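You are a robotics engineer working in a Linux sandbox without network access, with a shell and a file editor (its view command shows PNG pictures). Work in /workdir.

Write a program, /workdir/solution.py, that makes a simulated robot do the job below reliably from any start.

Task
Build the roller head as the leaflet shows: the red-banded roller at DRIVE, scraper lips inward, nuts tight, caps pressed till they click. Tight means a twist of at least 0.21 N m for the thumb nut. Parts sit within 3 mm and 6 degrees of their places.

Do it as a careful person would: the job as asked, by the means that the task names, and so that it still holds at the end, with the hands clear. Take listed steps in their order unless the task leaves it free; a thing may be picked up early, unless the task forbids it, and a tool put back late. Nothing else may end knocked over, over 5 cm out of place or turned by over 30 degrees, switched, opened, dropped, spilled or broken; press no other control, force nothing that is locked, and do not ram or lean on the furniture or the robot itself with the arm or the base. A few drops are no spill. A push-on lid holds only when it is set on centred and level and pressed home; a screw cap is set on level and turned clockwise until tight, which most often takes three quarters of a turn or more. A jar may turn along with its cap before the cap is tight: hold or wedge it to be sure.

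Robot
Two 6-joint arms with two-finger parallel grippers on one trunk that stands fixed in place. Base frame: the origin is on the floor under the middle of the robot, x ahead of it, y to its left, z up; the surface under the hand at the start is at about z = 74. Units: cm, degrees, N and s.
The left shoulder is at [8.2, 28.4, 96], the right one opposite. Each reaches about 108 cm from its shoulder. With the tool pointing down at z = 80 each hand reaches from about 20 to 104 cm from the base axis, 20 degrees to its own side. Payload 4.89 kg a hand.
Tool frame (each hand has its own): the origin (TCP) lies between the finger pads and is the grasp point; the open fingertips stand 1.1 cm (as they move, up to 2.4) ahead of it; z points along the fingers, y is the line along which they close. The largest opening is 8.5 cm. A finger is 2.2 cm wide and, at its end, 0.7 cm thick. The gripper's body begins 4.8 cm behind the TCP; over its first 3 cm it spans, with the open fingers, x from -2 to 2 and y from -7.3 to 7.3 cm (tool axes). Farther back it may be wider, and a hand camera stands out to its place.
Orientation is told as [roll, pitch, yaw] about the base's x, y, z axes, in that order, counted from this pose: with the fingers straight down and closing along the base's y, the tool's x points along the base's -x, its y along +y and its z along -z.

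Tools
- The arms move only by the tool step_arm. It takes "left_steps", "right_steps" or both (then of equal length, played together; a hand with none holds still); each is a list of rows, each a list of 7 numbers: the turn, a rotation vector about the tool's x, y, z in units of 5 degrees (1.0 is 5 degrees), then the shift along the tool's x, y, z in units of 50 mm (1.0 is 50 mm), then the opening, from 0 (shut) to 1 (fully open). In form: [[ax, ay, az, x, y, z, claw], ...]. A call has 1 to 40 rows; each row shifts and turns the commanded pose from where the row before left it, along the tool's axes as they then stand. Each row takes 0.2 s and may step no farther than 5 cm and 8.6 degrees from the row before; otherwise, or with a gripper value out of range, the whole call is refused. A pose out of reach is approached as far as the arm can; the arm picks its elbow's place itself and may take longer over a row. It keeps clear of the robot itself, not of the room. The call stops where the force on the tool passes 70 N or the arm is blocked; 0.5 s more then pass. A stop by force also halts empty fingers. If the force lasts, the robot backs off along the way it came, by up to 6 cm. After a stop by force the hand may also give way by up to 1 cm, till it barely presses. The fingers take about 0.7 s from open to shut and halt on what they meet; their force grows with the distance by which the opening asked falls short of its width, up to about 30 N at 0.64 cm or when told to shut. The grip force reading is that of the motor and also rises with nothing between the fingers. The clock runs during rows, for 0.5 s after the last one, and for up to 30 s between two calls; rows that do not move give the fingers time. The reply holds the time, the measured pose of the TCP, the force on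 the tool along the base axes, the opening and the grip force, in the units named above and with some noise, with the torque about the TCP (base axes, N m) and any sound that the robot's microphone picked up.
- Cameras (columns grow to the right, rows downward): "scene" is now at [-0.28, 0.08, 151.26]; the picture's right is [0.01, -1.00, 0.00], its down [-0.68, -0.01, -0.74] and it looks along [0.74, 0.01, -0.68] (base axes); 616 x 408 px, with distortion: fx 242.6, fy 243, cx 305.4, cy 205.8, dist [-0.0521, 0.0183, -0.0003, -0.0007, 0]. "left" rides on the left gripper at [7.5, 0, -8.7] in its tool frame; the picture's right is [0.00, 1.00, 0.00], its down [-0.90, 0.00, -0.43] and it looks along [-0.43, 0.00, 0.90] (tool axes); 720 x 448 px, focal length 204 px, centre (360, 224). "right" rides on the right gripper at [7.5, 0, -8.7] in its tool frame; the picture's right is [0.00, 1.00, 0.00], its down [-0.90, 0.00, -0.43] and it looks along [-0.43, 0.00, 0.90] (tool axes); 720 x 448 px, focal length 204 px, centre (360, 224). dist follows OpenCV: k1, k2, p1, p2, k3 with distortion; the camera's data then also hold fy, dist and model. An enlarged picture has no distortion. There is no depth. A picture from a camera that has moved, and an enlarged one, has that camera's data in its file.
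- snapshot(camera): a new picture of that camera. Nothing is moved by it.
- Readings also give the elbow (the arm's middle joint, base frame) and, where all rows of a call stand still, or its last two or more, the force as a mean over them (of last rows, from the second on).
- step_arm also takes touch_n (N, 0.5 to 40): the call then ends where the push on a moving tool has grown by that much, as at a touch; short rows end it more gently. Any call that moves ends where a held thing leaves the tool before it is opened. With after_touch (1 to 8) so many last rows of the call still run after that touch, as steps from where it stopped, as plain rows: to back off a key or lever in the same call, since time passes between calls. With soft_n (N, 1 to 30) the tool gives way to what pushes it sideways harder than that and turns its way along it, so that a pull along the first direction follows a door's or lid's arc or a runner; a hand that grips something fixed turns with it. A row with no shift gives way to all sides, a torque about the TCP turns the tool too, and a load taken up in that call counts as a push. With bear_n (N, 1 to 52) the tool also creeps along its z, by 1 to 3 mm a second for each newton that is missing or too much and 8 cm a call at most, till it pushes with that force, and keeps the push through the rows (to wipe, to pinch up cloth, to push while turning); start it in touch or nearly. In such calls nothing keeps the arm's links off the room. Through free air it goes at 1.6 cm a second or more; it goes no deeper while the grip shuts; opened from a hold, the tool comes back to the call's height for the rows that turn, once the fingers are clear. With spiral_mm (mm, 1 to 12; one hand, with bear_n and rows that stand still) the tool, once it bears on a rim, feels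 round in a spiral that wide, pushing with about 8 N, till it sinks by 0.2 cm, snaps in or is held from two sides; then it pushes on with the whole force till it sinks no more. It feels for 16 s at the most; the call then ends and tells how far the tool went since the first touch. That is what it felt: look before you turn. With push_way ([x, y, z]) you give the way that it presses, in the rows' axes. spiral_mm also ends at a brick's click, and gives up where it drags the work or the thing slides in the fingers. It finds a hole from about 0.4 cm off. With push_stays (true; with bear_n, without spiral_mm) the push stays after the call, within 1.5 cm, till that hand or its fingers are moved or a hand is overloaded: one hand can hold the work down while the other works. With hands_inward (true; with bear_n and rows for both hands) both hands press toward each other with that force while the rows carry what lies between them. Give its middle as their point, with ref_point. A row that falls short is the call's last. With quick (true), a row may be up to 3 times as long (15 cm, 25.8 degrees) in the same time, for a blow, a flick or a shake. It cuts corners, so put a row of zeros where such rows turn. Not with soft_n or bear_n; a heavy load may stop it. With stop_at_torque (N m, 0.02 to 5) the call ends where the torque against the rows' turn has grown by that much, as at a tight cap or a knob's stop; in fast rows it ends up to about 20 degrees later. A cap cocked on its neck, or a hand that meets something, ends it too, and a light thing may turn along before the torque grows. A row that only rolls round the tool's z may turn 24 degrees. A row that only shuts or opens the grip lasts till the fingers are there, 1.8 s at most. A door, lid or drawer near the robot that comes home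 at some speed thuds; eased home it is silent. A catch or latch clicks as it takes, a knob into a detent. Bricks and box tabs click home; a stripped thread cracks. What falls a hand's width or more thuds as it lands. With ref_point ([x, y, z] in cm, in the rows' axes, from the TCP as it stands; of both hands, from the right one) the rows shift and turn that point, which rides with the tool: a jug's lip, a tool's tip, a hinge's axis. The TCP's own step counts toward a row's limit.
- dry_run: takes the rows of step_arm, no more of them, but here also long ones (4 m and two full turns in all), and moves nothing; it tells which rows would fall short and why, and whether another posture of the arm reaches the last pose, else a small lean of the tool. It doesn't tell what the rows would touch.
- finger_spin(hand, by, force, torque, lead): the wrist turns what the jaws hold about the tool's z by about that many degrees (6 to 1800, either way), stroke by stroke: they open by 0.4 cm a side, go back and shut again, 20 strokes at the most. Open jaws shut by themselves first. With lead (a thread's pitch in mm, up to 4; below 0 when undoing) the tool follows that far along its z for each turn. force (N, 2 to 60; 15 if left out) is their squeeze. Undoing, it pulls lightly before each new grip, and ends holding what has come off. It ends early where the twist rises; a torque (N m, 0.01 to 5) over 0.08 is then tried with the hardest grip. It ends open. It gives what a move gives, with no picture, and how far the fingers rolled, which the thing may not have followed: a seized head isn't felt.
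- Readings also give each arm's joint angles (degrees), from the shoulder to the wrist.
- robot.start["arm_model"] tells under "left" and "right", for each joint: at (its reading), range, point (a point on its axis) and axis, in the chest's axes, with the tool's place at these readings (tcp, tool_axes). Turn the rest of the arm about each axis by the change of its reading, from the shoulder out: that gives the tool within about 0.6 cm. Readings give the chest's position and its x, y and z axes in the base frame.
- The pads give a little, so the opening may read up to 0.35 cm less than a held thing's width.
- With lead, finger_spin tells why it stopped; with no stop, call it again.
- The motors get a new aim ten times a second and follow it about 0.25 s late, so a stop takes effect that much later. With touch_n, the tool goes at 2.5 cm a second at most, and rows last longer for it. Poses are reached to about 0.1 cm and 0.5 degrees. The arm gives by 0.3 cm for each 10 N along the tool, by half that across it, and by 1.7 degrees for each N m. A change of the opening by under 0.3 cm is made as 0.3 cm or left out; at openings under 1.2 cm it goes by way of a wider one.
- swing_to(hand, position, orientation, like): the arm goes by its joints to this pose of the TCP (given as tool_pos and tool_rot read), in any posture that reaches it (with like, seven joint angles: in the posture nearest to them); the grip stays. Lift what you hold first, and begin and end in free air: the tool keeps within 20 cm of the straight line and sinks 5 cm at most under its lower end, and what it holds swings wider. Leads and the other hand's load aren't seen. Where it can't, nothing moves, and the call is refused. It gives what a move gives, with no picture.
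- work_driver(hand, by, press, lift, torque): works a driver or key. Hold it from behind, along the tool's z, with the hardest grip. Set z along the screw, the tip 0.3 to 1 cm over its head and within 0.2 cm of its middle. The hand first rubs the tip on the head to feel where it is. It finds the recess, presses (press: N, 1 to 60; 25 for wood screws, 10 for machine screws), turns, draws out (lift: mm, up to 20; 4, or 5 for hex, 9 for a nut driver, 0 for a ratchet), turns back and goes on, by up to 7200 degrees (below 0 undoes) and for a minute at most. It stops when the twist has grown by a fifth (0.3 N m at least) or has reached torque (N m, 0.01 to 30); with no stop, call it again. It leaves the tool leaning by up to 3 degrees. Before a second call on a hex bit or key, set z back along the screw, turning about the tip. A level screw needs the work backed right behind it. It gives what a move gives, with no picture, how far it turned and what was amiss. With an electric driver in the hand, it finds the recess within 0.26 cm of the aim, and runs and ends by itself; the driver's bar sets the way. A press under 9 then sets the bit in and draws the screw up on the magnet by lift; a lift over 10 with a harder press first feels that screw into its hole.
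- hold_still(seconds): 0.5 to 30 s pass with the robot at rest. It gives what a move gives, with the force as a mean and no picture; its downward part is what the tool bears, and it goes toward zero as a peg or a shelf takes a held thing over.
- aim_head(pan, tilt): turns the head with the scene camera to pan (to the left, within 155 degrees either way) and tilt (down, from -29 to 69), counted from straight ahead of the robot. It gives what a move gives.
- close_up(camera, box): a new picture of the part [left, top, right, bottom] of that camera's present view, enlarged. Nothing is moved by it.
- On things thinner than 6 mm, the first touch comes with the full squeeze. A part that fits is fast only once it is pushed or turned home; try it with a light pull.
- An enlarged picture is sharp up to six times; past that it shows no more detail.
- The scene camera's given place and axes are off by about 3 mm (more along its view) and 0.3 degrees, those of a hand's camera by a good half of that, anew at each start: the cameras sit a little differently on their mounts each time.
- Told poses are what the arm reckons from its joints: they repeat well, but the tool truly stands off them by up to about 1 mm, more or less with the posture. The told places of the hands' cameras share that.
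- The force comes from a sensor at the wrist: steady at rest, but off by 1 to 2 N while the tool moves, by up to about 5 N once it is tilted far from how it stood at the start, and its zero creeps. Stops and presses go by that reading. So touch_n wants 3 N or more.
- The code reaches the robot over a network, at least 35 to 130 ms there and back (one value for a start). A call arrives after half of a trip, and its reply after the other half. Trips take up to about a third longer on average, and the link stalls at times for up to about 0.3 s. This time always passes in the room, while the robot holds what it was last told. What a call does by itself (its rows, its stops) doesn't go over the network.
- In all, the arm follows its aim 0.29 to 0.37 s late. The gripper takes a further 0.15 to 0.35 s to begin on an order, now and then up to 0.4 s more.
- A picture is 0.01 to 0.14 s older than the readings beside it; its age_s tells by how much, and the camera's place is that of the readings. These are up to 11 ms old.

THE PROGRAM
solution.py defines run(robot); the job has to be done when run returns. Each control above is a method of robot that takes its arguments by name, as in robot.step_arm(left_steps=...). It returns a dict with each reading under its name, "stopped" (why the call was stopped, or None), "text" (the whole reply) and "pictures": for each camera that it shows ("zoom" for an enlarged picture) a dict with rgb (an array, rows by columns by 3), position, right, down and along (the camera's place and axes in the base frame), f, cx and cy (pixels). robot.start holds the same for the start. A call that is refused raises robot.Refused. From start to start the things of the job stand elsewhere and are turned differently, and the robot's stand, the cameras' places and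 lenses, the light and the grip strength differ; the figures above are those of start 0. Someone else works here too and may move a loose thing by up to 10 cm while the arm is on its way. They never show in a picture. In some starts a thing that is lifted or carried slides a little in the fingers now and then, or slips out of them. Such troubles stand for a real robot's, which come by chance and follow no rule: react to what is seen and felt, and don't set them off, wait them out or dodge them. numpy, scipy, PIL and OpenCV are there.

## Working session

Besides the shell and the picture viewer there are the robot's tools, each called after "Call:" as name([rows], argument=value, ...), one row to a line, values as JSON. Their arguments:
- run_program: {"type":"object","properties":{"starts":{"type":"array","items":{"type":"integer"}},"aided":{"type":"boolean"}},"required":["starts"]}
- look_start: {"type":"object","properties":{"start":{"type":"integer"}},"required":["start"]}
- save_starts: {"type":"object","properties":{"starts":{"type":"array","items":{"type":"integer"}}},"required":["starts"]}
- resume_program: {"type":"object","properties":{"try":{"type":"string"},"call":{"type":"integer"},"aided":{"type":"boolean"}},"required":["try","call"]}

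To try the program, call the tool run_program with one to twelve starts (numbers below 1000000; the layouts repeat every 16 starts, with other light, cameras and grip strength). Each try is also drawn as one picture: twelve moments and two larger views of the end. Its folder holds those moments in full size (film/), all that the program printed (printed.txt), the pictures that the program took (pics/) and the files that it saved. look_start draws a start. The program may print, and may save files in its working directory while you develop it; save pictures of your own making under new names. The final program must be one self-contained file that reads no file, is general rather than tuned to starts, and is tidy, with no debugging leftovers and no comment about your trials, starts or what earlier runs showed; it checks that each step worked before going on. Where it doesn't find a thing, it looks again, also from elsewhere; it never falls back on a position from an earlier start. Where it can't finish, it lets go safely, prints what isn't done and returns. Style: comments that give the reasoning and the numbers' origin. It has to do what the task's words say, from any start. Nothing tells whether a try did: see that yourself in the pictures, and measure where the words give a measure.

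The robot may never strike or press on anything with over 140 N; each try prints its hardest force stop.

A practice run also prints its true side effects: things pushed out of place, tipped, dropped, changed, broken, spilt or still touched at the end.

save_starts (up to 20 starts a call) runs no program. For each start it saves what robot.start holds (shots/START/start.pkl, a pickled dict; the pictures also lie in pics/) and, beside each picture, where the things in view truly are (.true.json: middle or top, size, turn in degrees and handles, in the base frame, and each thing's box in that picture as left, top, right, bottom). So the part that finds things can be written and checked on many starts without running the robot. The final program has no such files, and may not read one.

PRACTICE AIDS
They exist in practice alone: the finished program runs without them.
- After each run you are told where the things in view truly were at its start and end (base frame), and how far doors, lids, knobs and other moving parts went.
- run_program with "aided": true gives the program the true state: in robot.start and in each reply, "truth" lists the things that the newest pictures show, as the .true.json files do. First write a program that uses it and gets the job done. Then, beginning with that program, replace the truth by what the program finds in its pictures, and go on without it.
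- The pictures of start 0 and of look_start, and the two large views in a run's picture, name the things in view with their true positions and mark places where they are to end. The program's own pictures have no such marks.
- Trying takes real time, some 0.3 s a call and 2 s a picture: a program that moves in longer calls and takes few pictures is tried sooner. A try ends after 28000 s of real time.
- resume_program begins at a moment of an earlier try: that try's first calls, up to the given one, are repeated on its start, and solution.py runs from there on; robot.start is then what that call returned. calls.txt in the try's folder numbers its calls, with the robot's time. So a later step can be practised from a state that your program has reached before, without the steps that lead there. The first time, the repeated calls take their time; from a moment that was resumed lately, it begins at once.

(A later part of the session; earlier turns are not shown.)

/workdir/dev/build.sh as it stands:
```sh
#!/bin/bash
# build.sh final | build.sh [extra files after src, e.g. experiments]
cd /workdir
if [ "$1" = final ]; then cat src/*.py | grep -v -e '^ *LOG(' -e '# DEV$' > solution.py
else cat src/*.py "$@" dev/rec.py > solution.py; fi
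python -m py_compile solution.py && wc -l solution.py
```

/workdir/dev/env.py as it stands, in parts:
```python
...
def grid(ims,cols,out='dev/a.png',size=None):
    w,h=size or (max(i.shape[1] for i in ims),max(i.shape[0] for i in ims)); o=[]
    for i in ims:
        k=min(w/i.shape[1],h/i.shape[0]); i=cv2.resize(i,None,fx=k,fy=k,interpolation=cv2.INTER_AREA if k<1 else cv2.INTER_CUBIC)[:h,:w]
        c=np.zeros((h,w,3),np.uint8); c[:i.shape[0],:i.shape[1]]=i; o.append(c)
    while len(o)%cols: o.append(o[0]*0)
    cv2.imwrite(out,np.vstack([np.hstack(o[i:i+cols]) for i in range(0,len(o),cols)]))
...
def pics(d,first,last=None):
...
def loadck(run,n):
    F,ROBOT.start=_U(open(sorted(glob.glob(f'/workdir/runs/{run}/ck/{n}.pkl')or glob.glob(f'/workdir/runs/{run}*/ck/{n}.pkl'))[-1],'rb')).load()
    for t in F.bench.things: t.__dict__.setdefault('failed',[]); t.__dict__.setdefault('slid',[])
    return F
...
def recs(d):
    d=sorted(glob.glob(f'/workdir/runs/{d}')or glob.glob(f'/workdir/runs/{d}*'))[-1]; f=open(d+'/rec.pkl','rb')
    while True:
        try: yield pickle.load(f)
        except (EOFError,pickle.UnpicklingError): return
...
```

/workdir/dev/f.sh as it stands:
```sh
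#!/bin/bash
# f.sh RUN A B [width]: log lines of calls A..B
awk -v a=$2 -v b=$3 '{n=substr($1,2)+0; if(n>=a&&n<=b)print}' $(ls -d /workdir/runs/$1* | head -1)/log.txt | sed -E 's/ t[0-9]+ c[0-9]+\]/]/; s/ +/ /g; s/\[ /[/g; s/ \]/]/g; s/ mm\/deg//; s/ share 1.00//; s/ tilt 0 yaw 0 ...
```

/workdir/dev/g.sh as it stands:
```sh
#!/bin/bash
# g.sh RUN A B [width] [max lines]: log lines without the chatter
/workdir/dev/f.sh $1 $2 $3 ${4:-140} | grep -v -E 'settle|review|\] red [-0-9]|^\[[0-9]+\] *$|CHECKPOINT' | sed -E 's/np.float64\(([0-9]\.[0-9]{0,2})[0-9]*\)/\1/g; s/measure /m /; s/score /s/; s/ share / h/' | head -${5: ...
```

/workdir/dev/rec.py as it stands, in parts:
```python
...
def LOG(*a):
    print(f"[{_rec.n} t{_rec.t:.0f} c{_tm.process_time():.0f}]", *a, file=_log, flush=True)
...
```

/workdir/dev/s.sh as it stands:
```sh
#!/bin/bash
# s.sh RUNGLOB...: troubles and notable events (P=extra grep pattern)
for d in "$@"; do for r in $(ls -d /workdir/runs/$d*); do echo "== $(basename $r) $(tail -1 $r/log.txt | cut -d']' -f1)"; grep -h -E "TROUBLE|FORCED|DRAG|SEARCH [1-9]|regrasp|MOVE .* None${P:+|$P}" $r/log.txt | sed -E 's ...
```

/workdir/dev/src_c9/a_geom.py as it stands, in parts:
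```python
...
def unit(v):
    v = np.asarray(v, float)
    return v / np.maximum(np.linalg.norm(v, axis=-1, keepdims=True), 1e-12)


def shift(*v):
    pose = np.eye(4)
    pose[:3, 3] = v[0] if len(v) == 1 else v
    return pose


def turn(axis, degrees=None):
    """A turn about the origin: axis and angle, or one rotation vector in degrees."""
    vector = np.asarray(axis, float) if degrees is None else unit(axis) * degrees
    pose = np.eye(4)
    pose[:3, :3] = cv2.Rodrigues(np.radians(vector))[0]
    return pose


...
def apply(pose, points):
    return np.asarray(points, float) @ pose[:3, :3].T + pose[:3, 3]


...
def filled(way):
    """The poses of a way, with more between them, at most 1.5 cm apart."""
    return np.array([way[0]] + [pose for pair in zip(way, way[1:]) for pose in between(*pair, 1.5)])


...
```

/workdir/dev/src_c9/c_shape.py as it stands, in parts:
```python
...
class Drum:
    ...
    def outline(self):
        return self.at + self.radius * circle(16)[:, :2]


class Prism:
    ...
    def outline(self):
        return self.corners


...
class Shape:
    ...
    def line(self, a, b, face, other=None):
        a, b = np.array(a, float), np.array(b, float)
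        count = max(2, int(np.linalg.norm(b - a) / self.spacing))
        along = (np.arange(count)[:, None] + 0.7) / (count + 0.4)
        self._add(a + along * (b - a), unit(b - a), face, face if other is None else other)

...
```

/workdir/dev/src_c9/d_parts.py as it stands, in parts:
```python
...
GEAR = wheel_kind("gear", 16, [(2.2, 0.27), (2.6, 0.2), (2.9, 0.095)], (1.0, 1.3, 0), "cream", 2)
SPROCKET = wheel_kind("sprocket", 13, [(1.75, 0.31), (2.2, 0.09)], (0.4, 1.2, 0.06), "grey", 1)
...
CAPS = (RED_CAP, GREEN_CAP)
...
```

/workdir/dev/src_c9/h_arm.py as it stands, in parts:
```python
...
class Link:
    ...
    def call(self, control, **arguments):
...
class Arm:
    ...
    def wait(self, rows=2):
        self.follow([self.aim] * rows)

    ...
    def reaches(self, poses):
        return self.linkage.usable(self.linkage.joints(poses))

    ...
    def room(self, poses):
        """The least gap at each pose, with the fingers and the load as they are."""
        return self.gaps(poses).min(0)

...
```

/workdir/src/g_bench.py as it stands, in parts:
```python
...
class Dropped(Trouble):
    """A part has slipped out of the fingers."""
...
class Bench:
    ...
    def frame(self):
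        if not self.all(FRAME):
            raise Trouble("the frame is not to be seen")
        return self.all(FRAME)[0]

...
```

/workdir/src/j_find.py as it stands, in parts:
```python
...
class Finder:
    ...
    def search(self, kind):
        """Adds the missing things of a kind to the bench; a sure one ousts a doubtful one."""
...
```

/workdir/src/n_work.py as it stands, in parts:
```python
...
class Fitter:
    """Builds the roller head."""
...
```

Call:
resume_program(try="runs/034_start1006", call=856, aided=true)

```text
start 1006: the program ran to its end; ended at 1810 s after 101 calls; force stops 0; side effects: none; picture: runs/035_start1006/film.png
truly, at the start (base frame, cm): roller head frame middle [81.6, -0.6, 81.3], turned -178.0 degrees; bronze bush middle [90.7, 37.3, 74.9], turned -160.0 degrees; bronze bush middle [81.6, 37.8, 74.9], turned -76.0 degrees; bronze bush middle [77.2, -13.5, 74.9], turned -155.0 degrees; bronze bush middle [96.2, -9.6, 74.9], turned 62.0 degrees; idle roller middle [102.6, 28.3, 81.5], turned -75.0 degrees; roller scraper middle [81.1, 30.3, 79.6], turned -103.0 degrees; nylon gear middle [79.0, -55.0, 74.7], turned -127.0 degrees; drive roller middle [89.3, 11.7, 83.0], turned 109.0 degrees; roller scraper middle [85.4, 18.9, 79.6], turned -81.0 degrees; nylon gear middle [83.7, -35.0, 75.5], turned -90.0 degrees; bearing plate middle [93.7, -34.5, 76.3], turned -90.0 degrees; chain sprocket middle [91.5, -17.2, 74.7], turned 159.0 degrees; thumb nut middle [68.7, -9.1, 74.8], turned -118.0 degrees; green shaft cap middle [70.9, -38.0, 74.9], turned 55.0 degrees; thumb nut middle [68.0, -33.8, 74.8], turned 66.0 degrees
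truly, at the end (base frame, cm): roller head frame middle [81.7, -0.6, 81.3], turned -178.0 degrees; bronze bush middle [84.2, -0.5, 87.1], turned 1.0 degrees; bronze bush middle [79.1, -0.7, 87.1], turned -89.0 degrees; bronze bush middle [79.1, -0.7, 76.1], turned -137.0 degrees; bronze bush middle [84.2, -0.5, 76.1], turned 78.0 degrees; idle roller middle [84.2, -0.5, 82.9], turned -73.0 degrees; roller scraper middle [88.8, -0.5, 81.0], turned -178.0 degrees; nylon gear middle [79.1, -0.7, 88.7], turned -69.0 degrees; drive roller middle [79.1, -0.7, 83.6], turned 109.0 degrees; roller scraper middle [74.5, -0.8, 81.0], turned 1.0 degrees; nylon gear middle [84.2, -0.5, 88.7], turned -72.0 degrees; bearing plate middle [81.7, -0.6, 86.7], turned -178.0 degrees; chain sprocket middle [79.1, -0.8, 90.1], turned -161.0 degrees; thumb nut middle [73.7, -0.8, 88.0], turned -142.0 degrees; green shaft cap middle [84.2, -0.5, 90.2], turned -33.0 degrees; thumb nut middle [89.7, -0.4, 88.0], turned 98.0 degrees
The roller head is built.
```

```bash
cd /workdir && dev/s.sh 035; grep -E "measure frame|MOVE|pressed|SEARCH" runs/034_start1006/log.txt | sed -E 's/ t[0-9]+ c[0-9]+//; s/ +/ /g; s/measure frame score/F/; s/share//; s/mm.deg//' | cut -c1-70 | tail -32 | head -29; export OPENBLAS_NUM_THREADS=1; cat > /tmp/v.py <<'EOF'
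exec(open('/workdir/dev/env.py').read())
last=None
for name,kw,r,n in recs('034_start1006'):
    for t in r.get('truth') or []:
        if t['name']=='roller head frame':
            c=np.round(t['centre'],2)
            if last is None or abs(c-last).max()>0.02: print(n,c,t['yaw']); last=c
EOF
python /tmp/v.py
```

```text
== 035_start1006 [957 t1810 c30
[872] MOVE green cap left None 3.9 lean 8;[898] MOVE green cap left None 10.9 lean 60
[245] F 0.77  0.74  [ 0.49 -0.28 0.9 0.23 0.07 0.11]
[245] F 0.93  0.24  [ 0.1 -0.17 0.07 -0.08 -0.22 0.03]
[255] MOVE bush left None 10.9 lean 40
[280] MOVE bush left None 5.4 lean 40
[303] MOVE bush left bush at the IDLE end 2.1 lean 10
[320] F 0.66  0.84  [-0.08 0.11 1.53 0.16 0.05 0.02]
[320] F 0.90  0.17  [ 0.21 0.5 -0.32 0.24 0.26 -0.02]
[330] MOVE nut right nut at the DRIVE end 0.5 lean 0
[346] F 0.66  0.61  [-0.12 -0.25 1.37 -0.16 -0.12 0.11]
[346] F 0.74  0.27  [-0. -0.41 1.19 -0.21 -0.34 -0.12]
[463] MOVE nut right nut at the IDLE end 1.8 lean 20
[479] F 0.66  0.96  [-0.72 0.81 -0.32 0.02 0.08 -0.05]
[479] F 0.83  0.28  [-0.97 0.99 -1.03 0.18 0.22 -0.09]
[683] MOVE gear right gear at the IDLE end 2.6 lean 10
[700] F 0.58  0.74  [ 0.2 -0.46 1.44 -0.19 -0.14 -0.13]
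[700] F 0.97  0.15  [ 0.48 -0.59 0.34 0. -0.04 -0.17]
[710] MOVE gear right gear at the DRIVE end 0.9 lean 0
[727] F 0.55  0.62  [-0.05 -0.43 0.4 -0.21 -0.11 0.16]
[727] F 0.92  0.18  [ 0.03 -0.5 0.06 0. -0. -0. ]
[743] MOVE sprocket right sprocket at the DRIVE end 1.0 lean 0
[758] F 0.68  0.68  [ 0.17 -0.35 0.2 -0.09 -0.08 0.05]
[758] F 0.97  0.16  [ 0.02 -0.42 0.45 -0.01 -0.02 0.02]
[767] MOVE red cap right red cap at the DRIVE end 1.1 lean 0
[783] F 0.61  0.72  [-0.11 0.15 -0.22 -0.03 -0.06 -0.01]
[783] F 0.98  0.16  [-0.37 -0.02 -0.21 0. 0. -0.06]
[799] pressed [ 0.49 0.26 -0.24] [0.4 1.6 1.6] True
[818] MOVE green cap right green cap at the IDLE end 10.4 lean 60
[833] F 0.47  0.72  [-0.11 1.04 -0.03 0.13 0.13 -0.1 ]
[833] F 0.00  0.00  [ 0. 0. 0. -0. -0. -0.]
0 [81.6 -0.6 81.3] -178.0
508 [81.7 -0.6 81.3] -178.0
```

```bash
cd /workdir && cat dev/drop.py; for r in runs/034_start24*; do echo $r $(grep -B3 -E "(PLAN|MOVE) (gear|sprocket)" $r/log.txt | grep CHECKPOINT | cut -d' ' -f1 | tr -d '[' | paste -sd' '); done
```

```text
# ==== dev: lets go of the load at random on its way, to test the recovery ====
DROP_P = 0.3; DROP_KINDS = None
_travel0 = Arm.travel; _rng = None; _tried = {}
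def _travel(self, goal):
    global _rng
    if _rng is None: _rng = np.random.default_rng(int(self.link.robot.start['pictures']['scene']['rgb'].astype(np.int64).sum()) % 2**31 + int(self.link.reply['t']))
    thing = self.load
    if thing and not getattr(thing, 'tested', False) and (DROP_KINDS is None or thing.kind.name in DROP_KINDS):
        thing.tested = True
        if _rng.random() < DROP_P and _tried.get(thing.kind.name, 0) < 2:
            _tried[thing.kind.name] = _tried.get(thing.kind.name, 0) + 1
            rows, aims = self.rows(self.route(goal) + [goal] * 6)
            rows, aims = rows[:40], aims[:41]
            k = int((len(rows) - 6) * _rng.uniform(0.2, 1.05))
            for row in rows[k:]: row[6] = min(1, (self.opening + 1.5) / 8.5)
            LOG("FORCED DROP", thing.kind.name, "from", apply(aims[k] @ self.grasp, thing.kind.middle), "frame", apply(inverse(self.bench.frame.pose) @ aims[k] @ self.grasp, thing.kind.middle))
            r = self.link.call("step_arm", **{f"{self.hand}_steps": rows})
            self.aim = self.pose if r["stopped"] else aims[-1]
            self.follow([self.aim] * 6)
    _travel0(self, goal)
Arm.travel = _travel
runs/034_start240 568 596 628
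runs/034_start241 818 843 877
runs/034_start243 680 706 738 743
runs/034_start244 701 728 759
runs/034_start245 637 664 696
runs/034_start246 881 907 939
```

```bash
cd /workdir && cat > dev/drop2.py <<'EOF'


# ==== dev: lets go of a late part beside its seat, to test the recovery ====
_insert0 = Fitter.insert; _rng = None
def _insert(self, arm, seat, goal, drop):
    global _rng
    if _rng is None: _rng = np.random.default_rng(int(self.link.robot.start['pictures']['scene']['rgb'].astype(np.int64).sum()) % 2**31 + int(self.link.reply['t']))
    thing = arm.load
    if thing.kind in (GEAR, SPROCKET, *CAPS) and not getattr(thing, 'tested', False):
        thing.tested = True
        if _rng.random() < (0.35 if thing.kind is GEAR else 0.7):
            for _ in range(30):
                inward = unit((self.bench.frame.middle - goal[:3, 3]) * [1, 1, 0])
                off = apply(turn(Z, _rng.uniform(-110, 110)), inward) * _rng.uniform(0.5, 3.0)
                if arm.room(filled([arm.aim, shift(off) @ arm.aim])).min() > 0.2 and arm.reaches(shift(off) @ arm.aim): break
            else: return _insert0(self, arm, seat, goal, drop)
            arm.line(shift(off) @ arm.aim); arm.wait(3)
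            LOG("FORCED DROP", thing.kind.name, off)
            rows, aims = arm.rows([arm.aim] * 8)
            for row in rows: row[6] = min(1, (arm.opening + 1.0) / 8.5)
            self.link.call("step_arm", **{f"{arm.hand}_steps": rows})
            arm.line(shift(3 * Z) @ arm.aim) if False else None
            thing.held = thing.inspected = False; arm.load = None; arm.claw = rows[0][6] * 8.5
            raise Dropped("forced")
    return _insert0(self, arm, seat, goal, drop)
Fitter.insert = _insert
EOF
dev/build.sh dev/drop2.py
```

```text
2989 solution.py
```

Call:
run_program(starts=[247,248,249,250,252,253], aided=true)

```text
start 247: the program ran to its end; ended at 1920 s after 1063 calls; force stops 0; side effects: none; picture: runs/036_start247/film.png
truly, at the start (base frame, cm): roller head frame middle [81.7, -3.8, 81.3], turned -89.0 degrees; bronze bush middle [64.2, 13.2, 74.9], turned 39.0 degrees; bronze bush middle [96.0, 3.4, 74.9], turned 83.0 degrees; bronze bush middle [66.4, 35.9, 74.9], turned -36.0 degrees; bronze bush middle [65.3, 24.1, 74.9], turned 87.0 degrees; idle roller middle [106.9, 39.3, 76.5], turned -58.0 degrees; roller scraper middle [86.3, 34.7, 79.6], turned 83.0 degrees; nylon gear middle [69.7, 0.9, 74.7], turned 116.0 degrees; drive roller middle [101.7, 30.1, 76.5], turned 20.0 degrees; roller scraper middle [78.7, 27.7, 79.6], turned -143.0 degrees; nylon gear middle [79.1, -37.7, 75.5], turned -88.0 degrees; bearing plate middle [89.1, -36.9, 76.3], turned -88.0 degrees; chain sprocket middle [71.1, -51.3, 75.3], turned -26.0 degrees; thumb nut middle [68.5, -10.1, 74.8], turned -179.0 degrees; green shaft cap middle [62.0, -31.1, 74.7], turned 75.0 degrees; thumb nut middle [70.5, -34.7, 75.6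], turned -88.0 degrees
truly, at the end (base frame, cm): roller head frame middle [81.7, -3.8, 81.3], turned -89.0 degrees; bronze bush middle [81.7, -1.2, 76.1], turned 40.0 degrees; bronze bush middle [81.7, -6.4, 76.1], turned 83.0 degrees; bronze bush middle [81.7, -1.2, 87.1], turned -52.0 degrees; bronze bush middle [81.7, -6.4, 87.1], turned 58.0 degrees; idle roller middle [81.7, -1.2, 82.9], turned -44.0 degrees; roller scraper middle [81.8, -11.0, 81.0], turned 89.0 degrees; nylon gear middle [81.7, -1.2, 88.7], turned 136.0 degrees; drive roller middle [81.7, -6.5, 83.6], turned -147.0 degrees; roller scraper middle [81.6, 3.3, 81.0], turned -89.0 degrees; nylon gear middle [81.8, -6.5, 88.7], turned 34.0 degrees; bearing plate middle [81.7, -3.8, 86.7], turned 91.0 degrees; chain sprocket middle [81.7, -6.5, 90.1], turned -147.0 degrees; thumb nut middle [81.6, 4.2, 88.0], turned 171.0 degrees; green shaft cap middle [81.7, -1.2, 90.2], turned -159.0 degrees; thumb nut middle [81.8, -11.8, 88.0], turned -97.0 degrees
Setback: the drive roller slipped out of the fingers.
Setback: the bush slipped out of the fingers.
Setback: the sprocket slipped out of the fingers.
Setback: the fingers missed the sprocket.
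Setback: the fingers missed the sprocket.
Setback: the fingers missed the sprocket.
Setback: the green cap at the IDLE end is not in its place.
The roller head is built.

start 248: the program ran to its end; ended at 1482 s after 755 calls; force stops 0; side effects: head bush0 on the floor; picture: runs/036_start248/film.png
truly, at the start (base frame, cm): roller head frame middle [86.7, -5.5, 81.3], turned -90.0 degrees; bronze bush middle [71.6, -1.4, 74.9], turned -138.0 degrees; bronze bush middle [96.1, 20.3, 75.7], turned -59.0 degrees; bronze bush middle [73.3, -8.5, 74.9], turned -24.0 degrees; bronze bush middle [94.2, 33.7, 75.7], turned -42.0 degrees; idle roller middle [103.5, 24.7, 81.5], turned -87.0 degrees; roller scraper middle [85.2, 34.6, 79.6], turned -58.0 degrees; nylon gear middle [70.6, -16.1, 74.7], turned 107.0 degrees; drive roller middle [95.4, 11.0, 82.2], turned -41.0 degrees; roller scraper middle [86.7, 21.3, 79.6], turned -79.0 degrees; nylon gear middle [84.2, -34.3, 75.5], turned 36.0 degrees; bearing plate middle [95.2, -37.5, 76.3], turned -86.0 degrees; chain sprocket middle [97.1, -8.2, 74.7], turned -128.0 degrees; thumb nut middle [78.8, -19.9, 74.8], turned -129.0 degrees; green shaft cap middle [80.8, -43.3, 75.5], turned 173.0 degrees; thumb nut middle [69.1, -34.5, 74.8], turned -6.0 degrees
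truly, at the end (base frame, cm): roller head frame middle [86.7, -5.5, 81.3], turned -90.0 degrees; bronze bush middle [57.5, 8.7, 1.3], turned -114.0 degrees; bronze bush middle [86.7, -8.1, 76.1], turned -44.0 degrees; bronze bush middle [86.6, -8.1, 87.1], turned -90.0 degrees; bronze bush middle [86.7, -2.9, 76.1], turned -72.0 degrees; idle roller middle [86.7, -2.9, 82.9], turned -90.0 degrees; roller scraper middle [86.7, -12.6, 81.0], turned 90.0 degrees; nylon gear middle [70.6, -16.1, 74.7], turned 107.0 degrees; drive roller middle [86.6, -8.1, 83.6], turned -61.0 degrees; roller scraper middle [86.7, 1.6, 81.0], turned -90.0 degrees; nylon gear middle [84.2, -34.3, 75.5], turned 36.0 degrees; bearing plate middle [86.7, -5.5, 86.7], turned 89.0 degrees; chain sprocket middle [97.1, -8.2, 74.7], turned -128.0 degrees; thumb nut middle [78.8, -19.9, 74.8], turned -129.0 degrees; green shaft cap middle [80.8, -43.3, 75.5], turned 173.0 degrees; thumb nut middle [69.1, -34.5, 74.8], turned -6.0 degrees
Setback: the bush slipped out of the fingers.
Setback: the bush slipped out of the fingers.
Setback: the scraper slipped out of the fingers.
Setback: no bush is to be seen.
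Setback: no bush is to be seen.
Setback: no bush is to be seen.
Not done: bush at the IDLE end, nut at the DRIVE end, nut at the IDLE end, gear at the IDLE end, gear at the DRIVE end, sprocket at the DRIVE end, red cap at the DRIVE end, green cap at the IDLE end.

start 249: the program ran to its end; ended at 2982 s after 1534 calls; force stops 0; side effects: none; picture: runs/036_start249/film.png
truly, at the start (base frame, cm): roller head frame middle [86.3, -1.2, 81.3], turned 84.0 degrees; bronze bush middle [71.2, 9.3, 74.9], turned 57.0 degrees; bronze bush middle [68.4, 45.3, 74.9], turned -35.0 degrees; bronze bush middle [75.0, -0.8, 74.9], turned -71.0 degrees; bronze bush middle [66.9, -7.0, 74.9], turned 80.0 degrees; idle roller middle [94.8, 32.9, 81.5], turned -175.0 degrees; roller scraper middle [76.8, 38.7, 79.6], turned 18.0 degrees; nylon gear middle [75.3, -50.1, 74.7], turned -82.0 degrees; drive roller middle [98.2, 25.7, 82.2], turned 107.0 degrees; roller scraper middle [83.4, 29.0, 79.6], turned -50.0 degrees; nylon gear middle [76.6, -33.7, 75.5], turned -87.0 degrees; bearing plate middle [88.7, -29.5, 76.3], turned -90.0 degrees; chain sprocket middle [101.5, -29.0, 74.7], turned -7.0 degrees; thumb nut middle [74.1, -16.8, 75.6], turned 146.0 degrees; green shaft cap middle [64.1, -31.2, 74.7], turned 95.0 degrees; thumb nut middle [65.1, -21.8, 74.8], turned -127.0 degrees
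truly, at the end (base frame, cm): roller head frame middle [86.2, -1.2, 81.3], turned 84.0 degrees; bronze bush middle [86.5, 1.4, 76.1], turned 47.0 degrees; bronze bush middle [86.5, 1.5, 87.1], turned -67.0 degrees; bronze bush middle [85.9, -3.8, 76.1], turned -62.0 degrees; bronze bush middle [85.9, -3.8, 87.1], turned 89.0 degrees; idle roller middle [85.9, -3.8, 82.9], turned 138.0 degrees; roller scraper middle [85.5, -8.3, 81.0], turned 84.0 degrees; nylon gear middle [85.9, -3.8, 88.8], turned -43.0 degrees; drive roller middle [86.5, 1.4, 83.6], turned 84.0 degrees; roller scraper middle [87.1, 5.9, 81.0], turned -96.0 degrees; nylon gear middle [86.5, 1.5, 88.7], turned -95.0 degrees; bearing plate middle [86.2, -1.2, 86.7], turned 84.0 degrees; chain sprocket middle [87.6, -0.5, 90.7], turned -4.0 degrees; thumb nut middle [85.4, -9.1, 88.0], turned 161.0 degrees; green shaft cap middle [64.1, -31.2, 74.7], turned 95.0 degrees; thumb nut middle [87.1, 6.8, 88.0], turned -168.0 degrees
Setback: the plate slipped out of the fingers.
Setback: the gear at the IDLE end is not in its place.
Setback: the gear at the DRIVE end is not in its place.
Setback: the gear at the DRIVE end is not in its place.
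Setback: the fingers missed the gear.
Setback: the fingers missed the gear.
Setback: the fingers missed the gear.
Setback: the gear at the DRIVE end is not in its place.
Setback: the sprocket at the DRIVE end is not in its place.
Setback: no sprocket is to be seen.
Setback: no sprocket is to be seen.
Setback: no sprocket is to be seen.
Not done: sprocket at the DRIVE end, red cap at the DRIVE end, green cap at the IDLE end.

start 250: the program ran to its end; ended at 2442 s after 1341 calls; force stops 0; side effects: none; picture: runs/036_start250/film.png
truly, at the start (base frame, cm): roller head frame middle [84.5, -4.6, 81.3], turned 46.0 degrees; bronze bush middle [69.2, 10.5, 74.9], turned -178.0 degrees; bronze bush middle [64.3, 26.9, 74.9], turned 38.0 degrees; bronze bush middle [65.7, 15.4, 74.9], turned 12.0 degrees; bronze bush middle [97.4, 9.1, 74.9], turned 82.0 degrees; idle roller middle [94.0, 38.9, 82.3], turned -56.0 degrees; roller scraper middle [87.6, 40.1, 79.6], turned -75.0 degrees; nylon gear middle [67.7, 0.1, 74.7], turned -178.0 degrees; drive roller middle [94.0, 22.3, 83.0], turned -24.0 degrees; roller scraper middle [78.0, 30.3, 79.6], turned -88.0 degrees; nylon gear middle [82.0, -30.8, 75.5], turned -89.0 degrees; bearing plate middle [92.0, -30.2, 76.3], turned -89.0 degrees; chain sprocket middle [76.2, -50.7, 74.7], turned 55.0 degrees; thumb nut middle [67.3, -6.4, 74.8], turned -50.0 degrees; green shaft cap middle [65.7, -34.2, 74.7], turned -161.0 degrees; thumb nut middle [73.2, -26.2, 75.6], turned -14.0 degrees
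truly, at the end (base frame, cm): roller head frame middle [84.5, -4.6, 81.3], turned 46.0 degrees; bronze bush middle [82.7, -6.5, 76.1], turned 168.0 degrees; bronze bush middle [86.3, -2.8, 87.1], turned 6.0 degrees; bronze bush middle [82.6, -6.5, 87.1], turned -2.0 degrees; bronze bush middle [86.3, -2.8, 76.1], turned 80.0 degrees; idle roller middle [82.6, -6.5, 82.9], turned -88.0 degrees; roller scraper middle [89.5, 0.5, 81.0], turned -134.0 degrees; nylon gear middle [82.7, -6.5, 88.7], turned 1.0 degrees; drive roller middle [86.3, -2.8, 83.6], turned -55.0 degrees; roller scraper middle [79.5, -9.7, 81.0], turned 45.0 degrees; nylon gear middle [86.3, -2.8, 88.7], turned -56.0 degrees; bearing plate middle [84.4, -4.7, 86.7], turned -134.0 degrees; chain sprocket middle [86.3, -2.8, 90.1], turned 125.0 degrees; thumb nut middle [78.9, -10.4, 88.0], turned -106.0 degrees; green shaft cap middle [82.6, -6.5, 90.2], turned -97.0 degrees; thumb nut middle [90.1, 1.1, 88.0], turned 4.0 degrees
Setback: the gear at the IDLE end is not in its place.
Setback: the gear at the IDLE end is not in its place.
Setback: the red cap at the DRIVE end is not in its place.
Setback: the green cap at the IDLE end is not in its place.
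Setback: the green cap at the IDLE end is not in its place.
Setback: the green cap at the IDLE end is not in its place.
Setback: the green cap at the IDLE end is not in its place.
Setback: the green cap sits badly in the fingers.
The roller head is built.

start 252: the program ran to its end; ended at 2281 s after 1258 calls; force stops 0; side effects: none; picture: runs/036_start252/film.png
truly, at the start (base frame, cm): roller head frame middle [84.5, 7.9, 81.3], turned -158.0 degrees; bronze bush middle [72.7, 21.0, 74.9], turned -154.0 degrees; bronze bush middle [96.2, 56.1, 74.9], turned -113.0 degrees; bronze bush middle [69.7, 28.8, 74.9], turned 69.0 degrees; bronze bush middle [78.6, 57.8, 74.9], turned 67.0 degrees; idle roller middle [101.5, 43.8, 81.5], turned 81.0 degrees; roller scraper middle [90.3, 56.4, 75.9], turned -13.0 degrees; nylon gear middle [101.4, -22.7, 75.1], turned -96.0 degrees; drive roller middle [94.8, 28.6, 83.0], turned -26.0 degrees; roller scraper middle [87.7, 39.8, 79.6], turned -4.0 degrees; nylon gear middle [81.4, -22.8, 75.5], turned 115.0 degrees; bearing plate middle [93.7, -19.5, 76.3], turned -90.0 degrees; chain sprocket middle [83.7, -12.5, 75.5], turned 34.0 degrees; thumb nut middle [69.7, -1.1, 74.8], turned 49.0 degrees; green shaft cap middle [70.4, -24.4, 74.7], turned -46.0 degrees; thumb nut middle [71.4, -19.8, 75.1], turned 161.0 degrees
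truly, at the end (base frame, cm): roller head frame middle [84.5, 7.9, 81.3], turned -158.0 degrees; bronze bush middle [82.1, 6.9, 76.1], turned -175.0 degrees; bronze bush middle [86.8, 8.9, 76.1], turned 46.0 degrees; bronze bush middle [82.1, 6.9, 87.1], turned 25.0 degrees; idle roller middle [86.8, 8.9, 82.9], turned 82.0 degrees; roller scraper middle [91.1, 10.6, 81.0], turned -158.0 degrees; nylon gear middle [86.8, 8.9, 88.7], turned -95.0 degrees; drive roller middle [82.1, 6.9, 83.6], turned -31.0 degrees; roller scraper middle [77.9, 5.1, 81.0], turned 22.0 degrees; nylon gear middle [82.1, 6.9, 88.7], turned 150.0 degrees; bearing plate middle [84.5, 7.9, 86.7], turned -157.0 degrees; chain sprocket middle [82.1, 6.9, 90.1], turned 59.0 degrees; thumb nut middle [77.1, 4.8, 88.0], turned 24.0 degrees; green shaft cap middle [86.8, 8.9, 90.2], turned -59.0 degrees; thumb nut middle [91.9, 10.9, 88.0], turned -27.0 degrees; red shaft cap middle [82.1, 6.9, 91.6], turned 54.0 degrees
Setback: the bush is no longer where it was.
Setback: the gear slipped out of the fingers.
Setback: the gear at the IDLE end is not in its place.
Setback: the green cap at the IDLE end is not in its place.
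Setback: the green cap at the IDLE end is not in its place.
Setback: the green cap at the IDLE end is not in its place.
The roller head is built.

start 253: the program ran to its end; ended at 2299 s after 1356 calls; force stops 0; side effects: head gear0 on the floor; picture: runs/036_start253/film.png
truly, at the start (base frame, cm): roller head frame middle [86.9, 9.6, 81.3], turned 12.0 degrees; bronze bush middle [95.4, 51.0, 75.7], turned 38.0 degrees; bronze bush middle [80.7, 20.3, 74.9], turned -9.0 degrees; bronze bush middle [84.7, 51.0, 75.7], turned 7.0 degrees; bronze bush middle [105.1, 11.4, 74.9], turned -174.0 degrees; idle roller middle [94.7, 30.4, 77.3], turned 17.0 degrees; roller scraper middle [76.6, 42.7, 79.6], turned 178.0 degrees; nylon gear middle [80.0, -12.5, 75.3], turned 30.0 degrees; drive roller middle [79.8, 28.1, 77.3], turned 106.0 degrees; roller scraper middle [85.6, 38.6, 79.6], turned 24.0 degrees; nylon gear middle [94.1, -23.1, 75.5], turned 76.0 degrees; bearing plate middle [102.0, -22.3, 76.3], turned -91.0 degrees; chain sprocket middle [76.1, -24.3, 74.7], turned -83.0 degrees; thumb nut middle [76.6, -2.4, 74.8], turned -108.0 degrees; green shaft cap middle [85.6, -25.8, 75.5], turned 166.0 degrees; thumb nut middle [82.0, -19.7, 75.6], turned 19.0 degrees
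truly, at the end (base frame, cm): roller head frame middle [86.9, 9.6, 81.3], turned 12.0 degrees; bronze bush middle [84.4, 9.1, 87.1], turned 4.0 degrees; bronze bush middle [84.4, 9.1, 76.1], turned -12.0 degrees; bronze bush middle [89.5, 10.2, 87.1], turned 138.0 degrees; idle roller middle [84.4, 9.1, 82.9], turned 177.0 degrees; roller scraper middle [93.9, 11.1, 81.0], turned -168.0 degrees; nylon gear middle [29.1, -2.3, 0.7], turned 154.0 degrees; drive roller middle [89.5, 10.2, 83.6], turned 12.0 degrees; roller scraper middle [80.0, 8.2, 81.0], turned 12.0 degrees; nylon gear middle [84.4, 9.1, 88.7], turned 87.0 degrees; bearing plate middle [86.9, 9.6, 86.7], turned -168.0 degrees; chain sprocket middle [76.1, -24.3, 74.7], turned -83.0 degrees; thumb nut middle [79.1, 8.0, 88.0], turned -123.0 degrees; green shaft cap middle [85.6, -25.8, 75.5], turned 166.0 degrees; thumb nut middle [94.8, 11.2, 88.0], turned 18.0 degrees; red shaft cap middle [90.2, -29.6, 75.5], turned 118.0 degrees
Setback: the nut at the DRIVE end is not tight.
Setback: the gear at the IDLE end is not in its place.
Setback: no gear is to be seen.
Setback: no gear is to be seen.
Setback: no gear is to be seen.
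Not done: gear at the DRIVE end, sprocket at the DRIVE end, red cap at the DRIVE end, green cap at the IDLE end.
```

```bash
cd /workdir && export OPENBLAS_NUM_THREADS=1 && N=40 dev/s.sh 036 | cut -c1-900; cat > dev/slips.py <<'EOF'
exec(open('/workdir/dev/env.py').read())
import re
for d in sorted(sum((glob.glob(f'/workdir/runs/{a}*') for a in sys.argv[1:]),[])):
    if not os.path.exists(d+'/log.txt'): continue
    L=open(d+'/log.txt').read()
    ev=[(int(m[1]),m[2]) for m in re.finditer(r'\[(\d+) t\d+ c\d+\] TROUBLE the (.*?) slipped',L)]
    if not ev: continue
    R={n:(name,kw,r) for name,kw,r,n in recs(d.split('/')[-1])}
    for n,what in ev:
        for k in range(n,n-4,-1):
            name,kw,r=R.get(k,(0,0,{}))
            if r.get('stopped') and 'left the tool' in r['stopped']:
                hand='left' if 'left_steps' in kw else 'right'; rows=np.array(kw[hand+'_steps']); row=int(re.search(r'row (\d+)',r['stopped'])[1])
                sp=np.linalg.norm(rows[max(0,row-4):row,3:6],axis=1)*25
                print(d.split('_')[-1][5:],k,what,hand,'at',np.round(r[hand+'_tool_pos']),f'row {row}/{len(rows)}','cm/s',np.round(sp))
                break
EOF
python dev/slips.py 026 027 029 030 034 036
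```

```text
== 036_start247 [1063 t1920 c200
[109] ! the drive roller slipped ;[152] MOVE idle roller left None 3.5 lean 31;[335] ! the bush slipped ;[746] ! the sprocket slipped ;[774] MOVE sprocket right None 1.3 lean 0;[784] ! the fingers missed the sprocket ;[802] MOVE sprocket right None 3.3 lean 0;[812] ! the fingers missed the sprocket ;[828] MOVE sprocket right None 5.3 lean 0;[839] ! the fingers missed the sprocket ;[855] MOVE sprocket right None 6.4 lean 0;[879] MOVE sprocket right None 14.6 lean 60;[902] MOVE sprocket right None 14.2 lean 60;[1009] DROP green cap [1.4 -0.1 0.];[1013] ! the green cap-I is not in its place 
== 036_start248 [755 t1482 c144
x2 [47] ! the bush slipped ;[299] MOVE scraper left None 0.2 lean 0;[320] ! the scraper slipped ;[337] MOVE scraper right None 10.7 lean 40;[418] MOVE bush left None 11.2 lean 40;[445] MOVE bush left None 6.2 lean 50;x3 [576] ! no bush is to be seen 
== 036_start249 [1534 t2982 c828
[182] MOVE scraper left None 0.1 lean 0;[254] ! the plate slipped ;[737] DROP gear [0.9 -0.1 0.];[741] ! the gear-I is not in its place ;[897] DROP gear [-1.3 -1.4 0.];[901] ! the gear-D is not in its place ;[938] DROP gear [0.2 -0.6 0.];[942] ! the gear-D is not in its place ;[968] MOVE gear right None 12.7 lean 40;[981] ! the fingers missed the gear ;[999] MOVE gear right None 12.8 lean 40;[1013] ! the fingers missed the gear ;[1031] MOVE gear right None 14.1 lean 40;[1043] ! the fingers missed the gear ;[1061] MOVE gear right None 15.1 lean 40;[1089] MOVE gear right None 9.8 lean 60;[1135] DROP gear [1.0 -1.2 0.];[1139] ! the gear-D is not in its place ;[1164] MOVE gear right None 7.7 lean 30;[1191] MOVE gear right None 10.3 lean 60;[1273] DROP sprocket [0.2 -1.5 0.];[1277] ! the sprocket-D is not in its place ;x3 [1363] ! no sprocket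 is to be seen 
== 036_start250 [1341 t2442 c216
[178] MOVE scraper left None 0.2 lean 0;[307] SEARCH 1;[796] DROP gear [0.4 1.7 0.];[800] ! the gear-I is not in its place ;[836] DROP gear [-0.8 0.6 0.];[840] ! the gear-I is not in its place ;[963] DROP red cap [2.3 -1.0 0.];[967] ! the red cap-D is not in its place ;[1037] DROP green cap [0.7 -0.5 0.];[1041] ! the green cap-I is not in its place ;[1073] DRAG green cap right [88.5 -8.9 78.1] [0.0 0.5 -0.8] [3.4 -3.6 0.] 0.0;[1105] DRAG green cap right [89.3 -8.9 78.3] [0.0 0.4 -0.8] [4.4 -2.3 0.] 0.0;[1143] DROP green cap [0.1 1.6 0.];[1147] ! the green cap-I is not in its place ;[1186] DROP green cap [0.9 -0.6 0.];[1190] ! the green cap-I is not in its place ;[1227] DROP green cap [1.2 0.5 0.];[1231] ! the green cap-I is not in its place ;[1246] MOVE green cap right None 8.6 lean 42;[1258] ! the green cap sits badly in the fingers ;[1283] MOVE green cap right None 8.6 lean 39
== 036_start252 [1258 t2281 c233
[65] ! the bush is no longer where it was ;[195] MOVE scraper left None 6.6 lean 40;[200] MOVE scraper left None 7.0 lean 40;[204] MOVE scraper left None 6.3 lean 40;[208] MOVE scraper left None 7.1 lean 40;[212] MOVE scraper left None 6.4 lean 40;[771] ! the gear slipped ;[807] DROP gear [-0.9 -1.2 0.];[811] ! the gear-I is not in its place ;[908] SEARCH 1;[1050] DROP green cap [-1.0 -2.2 0.];[1054] ! the green cap-I is not in its place ;[1070] MOVE green cap right None 0.7 lean 0;[1118] DROP green cap [0.1 -0.6 0.];[1122] ! the green cap-I is not in its place ;[1140] DRAG green cap right [83.4 0.6 77.7] [0.0 0.7 -0.7] [3.8 -3.1 0.] 0.0;[1152] MOVE green cap right None 12.7 lean 60;[1197] DROP green cap [-1.0 -1.4 0.];[1201] ! the green cap-I is not in its place 
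== 036_start253 [1356 t2299 c122
[113] MOVE idle roller left None 1.6 lean 12;[218] MOVE plate right None 27.4 lean 12;[298] MOVE bush left None 13.9 lean 50;[718] ! the nut-D is not tight ;[1070] DROP gear [0.4 1.8 0.];[1074] ! the gear-I is not in its place ;x3 [1225] ! no gear is to be seen 
218 162 scraper left at [78. 28. 90.] row 8/36 cm/s [6. 6. 6. 6.]
220 295 bush left at [94. 23. 94.] row 9/16 cm/s [22. 22. 22. 22.]
222 266 bush left at [89. 38. 84.] row 5/25 cm/s [15.  0.  7.  6.]
222 320 bush left at [75. 19. 84.] row 4/36 cm/s [15.  0.  5.  5.]
223 698 gear left at [78.  3. 92.] row 6/13 cm/s [20.  0. 21. 18.]
224 615 sprocket right at [ 90. -15.  93.] row 8/16 cm/s [21. 21. 21. 22.]
229 726 red cap right at [84.  2. 96.] row 10/16 cm/s [22. 22. 22. 22.]
234 242 plate right at [ 92. -30.  80.] row 6/9 cm/s [2. 2. 2. 3.]
241 282 bush left at [88. 26. 88.] row 5/17 cm/s [20. 20. 21. 21.]
241 406 bush left at [78. 45. 82.] row 8/19 cm/s [7. 7. 7. 7.]
244 244 bush left at [88.  0. 92.] row 5/15 cm/s [15.  0. 20. 20.]
245 285 bush left at [80. 43. 86.] row 5/15 cm/s [18. 19. 19. 19.]
247 108 drive roller left at [102.  29.  81.] row 7/9 cm/s [2. 2. 3. 0.]
247 334 bush left at [66. 36. 81.] row 7/9 cm/s [3. 2. 3. 0.]
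247 745 sprocket right at [85. -8. 99.] row 14/18 cm/s [21. 21. 21. 21.]
248 46 bush right at [74. -8. 91.] row 5/14 cm/s [15. 20.  0. 22.]
248 72 bush right at [ 78.  -4. 103.] row 13/30 cm/s [7. 7. 7. 7.]
248 319 scraper left at [75.  3. 85.] row 5/16 cm/s [1. 1. 1. 1.]
249 253 plate right at [ 88. -19.  91.] row 11/32 cm/s [8. 8. 8. 8.]
252 770 gear right at [94. -1. 91.] row 7/13 cm/s [21. 22. 22. 22.]
```

```bash
cd /workdir && export OPENBLAS_NUM_THREADS=1 && cat > /tmp/v.py <<'EOF'
exec(open('/workdir/dev/env.py').read())
last=None
for name,kw,r,n in recs('036_start248'):
    if n>110: break
    b=[tuple(np.round(t['centre']).astype(int).tolist()) for t in r.get('truth') or [] if t['name']=='bronze bush']
    if len(b)>2 and b!=last: print(n,b); last=b
    if r.get('heard'): print(n,'heard',r['heard'])
    if n in (46,72):
        rows=np.array(kw['right_steps']); print(n,'rows',len(rows),'turn',np.round(np.linalg.norm(rows[:,:3],axis=1)*5).astype(int).tolist())
F=loadck('036_start248',30); print(F.bench.outline.round().tolist())
EOF
python /tmp/v.py; dev/g.sh 036_start248 30 75 | grep -E "MOVE|TROUBLE|grip"
```

```text
0 [(72, -1, 75), (96, 20, 76), (73, -8, 75), (94, 34, 76)]
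44 [(72, -1, 75), (96, 20, 76), (73, -8, 78), (94, 34, 76)]
46 [(72, -1, 75), (96, 20, 76), (73, -4, 75), (94, 34, 76)]
46 rows 14 turn [0, 0, 0, 0, 3, 3, 3, 3, 3, 0, 0, 0, 0, 0]
70 [(72, -1, 78), (96, 20, 76), (73, -4, 75), (94, 34, 76)]
72 [(46, 16, 22), (96, 20, 76), (73, -4, 75), (94, 34, 76)]
72 heard thud
72 rows 30 turn [0, 0, 0, 0, 0, 0, 0, 0, 8, 8, 7, 8, 8, 8, 8, 8, 7, 8, 8, 8, 0, 0, 0, 0, 0, 0, 0, 0, 0, 0]
73 [(58, 9, 1), (96, 20, 76), (73, -4, 75), (94, 34, 76)]
73 heard thud, thud
[[77.0, -64.0], [68.0, -54.0], [67.0, -53.0], [66.0, -52.0], [66.0, -32.0], [66.0, 32.0], [66.0, 52.0], [67.0, 53.0], [69.0, 53.0], [117.0, 53.0], [135.0, 52.0], [135.0, 52.0], [135.0, -30.0], [135.0, -64.0], [134.0, -64.0], [122.0, -65.0], [79.0, -64.0], [78.0, -64.0]]
[33] MOVE bush right bush at the DRIVE end 1.0 lean 0
[43] gripped 2.55 2.6 [0.65 0.13 0.76] 43.3
[47] TROUBLE the bush slipped out of the fingers 
[59] MOVE bush right bush at the DRIVE end 1.7 lean 0
[69] gripped 2.52 2.6 [0.54 -0.15 0.95] 42.8
[73] TROUBLE the bush slipped out of the fingers 
```

```bash
cd /workdir && c() { sed -E 's/ t[0-9]+ c[0-9]+//; s/ +/ /g; s/np.float64//g' | cut -c1-${1:-150}; }; echo 252; awk -F'[][ ]' '$2>=195 && $2<=216' runs/036_start252/log.txt | grep -E "MOVE|replan|measure" | c | head -12; echo 253; awk -F'[][ ]' '$2>=370 && $2<=800' runs/036_start253/log.txt | grep -E "STROKES|twists|tight|stroke" | c 110 | awk 'NR<4||NR%6==0||/tight|STROKES/' | head -16; echo 247; awk -F'[][ ]' '$2>=774 && $2<=784' runs/036_start247/log.txt | grep -v -E 'settle|\] *$' | c 170
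```

```text
252
[195] MOVE scraper left None 6.6 lean 40
[199] measure scraper score 0.59 share 1.00 mm/deg [-0.02 0.26 0.4 -0. -0.32 0.16]
[199] replan 0.17076475558787466 6.396036993360888
[200] MOVE scraper left None 7.0 lean 40
[203] measure scraper score 0.81 share 1.00 mm/deg [-0.1 -0.29 0.36 -0.05 0.04 0.03]
[203] replan 0.13712082057231256 6.15953248916755
[204] MOVE scraper left None 6.3 lean 40
[207] measure scraper score 0.59 share 1.00 mm/deg [ 0. 0.12 0.13 -0.14 -0.48 0.19]
[207] replan 0.14749935274873222 6.117785269513923
[208] MOVE scraper left None 7.1 lean 40
[211] measure scraper score 0.81 share 1.00 mm/deg [-0.04 -0.23 0.25 -0.04 -0.01 0.06]
[211] replan 0.15014359199902666 6.085837242395894
253
[376] STROKES left 0.0 0.0 [152 -88]
[389] stroke False 240 force [-2.87 1.76 0.85] high 87.99
[398] stroke False 240 force [-3.09 2.09 0.57] high 87.85
[425] stroke False 240 force [ 0.08 -0.04 0.02] high 87.54
[482] tight [(0.29982420676864874), (0.3298572688709566), (0.3399374344956847)] 0.08604631263975193
[517] STROKES left 19.999999999999993 0.08999999999999996 [ 32 -40]
[582] stroke False 40 force [0.02 0.55 0.05] high 87.9
[661] twists [0.06 0.09 0.12 0.02 0.04 0.07 0.06 0.06 0.08 0.08 0.08 0.09 0.06 0.11 0.09 0.06 0.08 0.09 0.11 0
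[718] tight [(0.11629307707726258), (0.11718315728197858), (0.13764118387228524)] 0.7116980396623092
[718] TROUBLE the nut at the DRIVE end is not tight 
[732] STROKES left 19.999999999999993 0.08999999999999996 [ 32 -40]
247
[774] CHECKPOINT
[774] MOVE sprocket right None 1.3 lean 0
[782] gripped 3.51 2.4 [-0.5 -0.31 2.16] 0.4
[784] TROUBLE the fingers missed the sprocket 
```

```bash
cd /workdir && export OPENBLAS_NUM_THREADS=1; c() { sed -E 's/ t[0-9]+ c[0-9]+//; s/ +/ /g; s/np.float64//g' | cut -c1-${1:-150}; }; awk -F'[][ ]' '$2>=755 && $2<=880' runs/036_start247/log.txt | grep -E 'sprocket \[|measure spro| at |gripped' | c 130 | head -20; grep -c replan runs/0{26,27,29,30,34,36}*/log.txt | cut -d: -f2 | paste -sd' '; python - <<'EOF'
exec(open('/workdir/dev/env.py').read())
ims=pics('036_start247',777,779)[:2]+pics('036_start247',858,860)[:1]+pics('036_start249',970,975)[:2]+pics('036_start249',1285,1292)[-1:]
grid(ims,3,size=(420,261))
EOF
```

```text
[771] sprocket [ 90.31 -19.77 74.93] tilt 180 yaw -20 score 0.72 share 1.00 colour 0.85 worth 8.6
[773] review sprocket [ 90.24 -19.74 74.94] tilt 180 yaw 63 score 0.85 share 1.00 colour 0.85 worth 10.0 moved [-0.07 0.03 0.01]
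[777] review sprocket [ 90.17 -19.77 74.91] tilt 180 yaw 63 score 0.94 share 1.00 colour 0.84 worth 11.8 moved [-0.07 -0.03 -0.02]
[778] measure sprocket score 0.95 share 1.00 mm/deg [ 0.11 -0.02 -0.18 0.06 0. 0.02]
[782] at [-0.26 0.4 11.34 -0.06 -0.18 0.1 ]
[782] gripped 3.51 2.4 [-0.5 -0.31 2.16] 0.4
[793] review sprocket [ 90.31 -19.77 74.93] tilt 180 yaw 146 score 0.73 share 1.00 colour 0.84 worth 8.9 moved [ 0.13 -0. 0.04]
[801] review sprocket [ 90.25 -19.77 74.94] tilt 180 yaw 63 score 0.91 share 1.00 colour 0.82 worth 11.1 moved [-0.06 0. 0. ]
[805] review sprocket [ 90.21 -19.75 74.91] tilt 180 yaw 63 score 0.94 share 1.00 colour 0.83 worth 11.7 moved [-0.04 0.02 -0.03]
[806] measure sprocket score 0.96 share 1.00 mm/deg [ 0.03 0.05 -0.08 0.01 0.02 0.01]
[810] at [ 0.81 -0.37 11.16 -0.2 -0. 0.11]
[810] gripped 3.51 2.4 [-0.17 0.9 1.59] 0.0
[821] review sprocket [ 90.32 -19.78 74.93] tilt 180 yaw 63 score 0.74 share 1.00 colour 0.89 worth 9.0 moved [ 0.11 -0.03 0.03]
[827] review sprocket [ 90.26 -19.76 74.93] tilt 180 yaw 63 score 0.86 share 1.00 colour 0.82 worth 10.0 moved [-0.06 0.01 -0. ]
[831] review sprocket [ 90.2 -19.77 74.92] tilt 180 yaw 63 score 0.94 share 1.00 colour 0.82 worth 11.8 moved [-0.06 -0. -0.01]
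[832] measure sprocket score 0.95 share 1.00 mm/deg [ 0.13 0.03 -0.18 0.05 -0.02 -0.01]
[837] at [-0.64 -0.23 11.29 -0.14 -0.07 0.01]
[837] gripped 3.48 2.4 [-0.56 0.49 1.47] 0.1
[848] review sprocket [ 90.32 -19.78 74.93] tilt 180 yaw 146 score 0.72 share 1.00 colour 0.84 worth 8.8 moved [ 0.11 -0.01 0.03]
[854] review sprocket [ 90.25 -19.75 74.92] tilt 180 yaw 63 score 0.89 share 1.00 colour 0.80 worth 10.9 moved [-0.07 0.02 -0.01]
0 0 0 0 0 0 2 1 1 0 0 0 0 0 0 0 0 0 0 0 0 0 1 0 0 0 1 0 0 0 1 0 0 0 0 0 1 0 0 0 0 0 0 0 5 0
```

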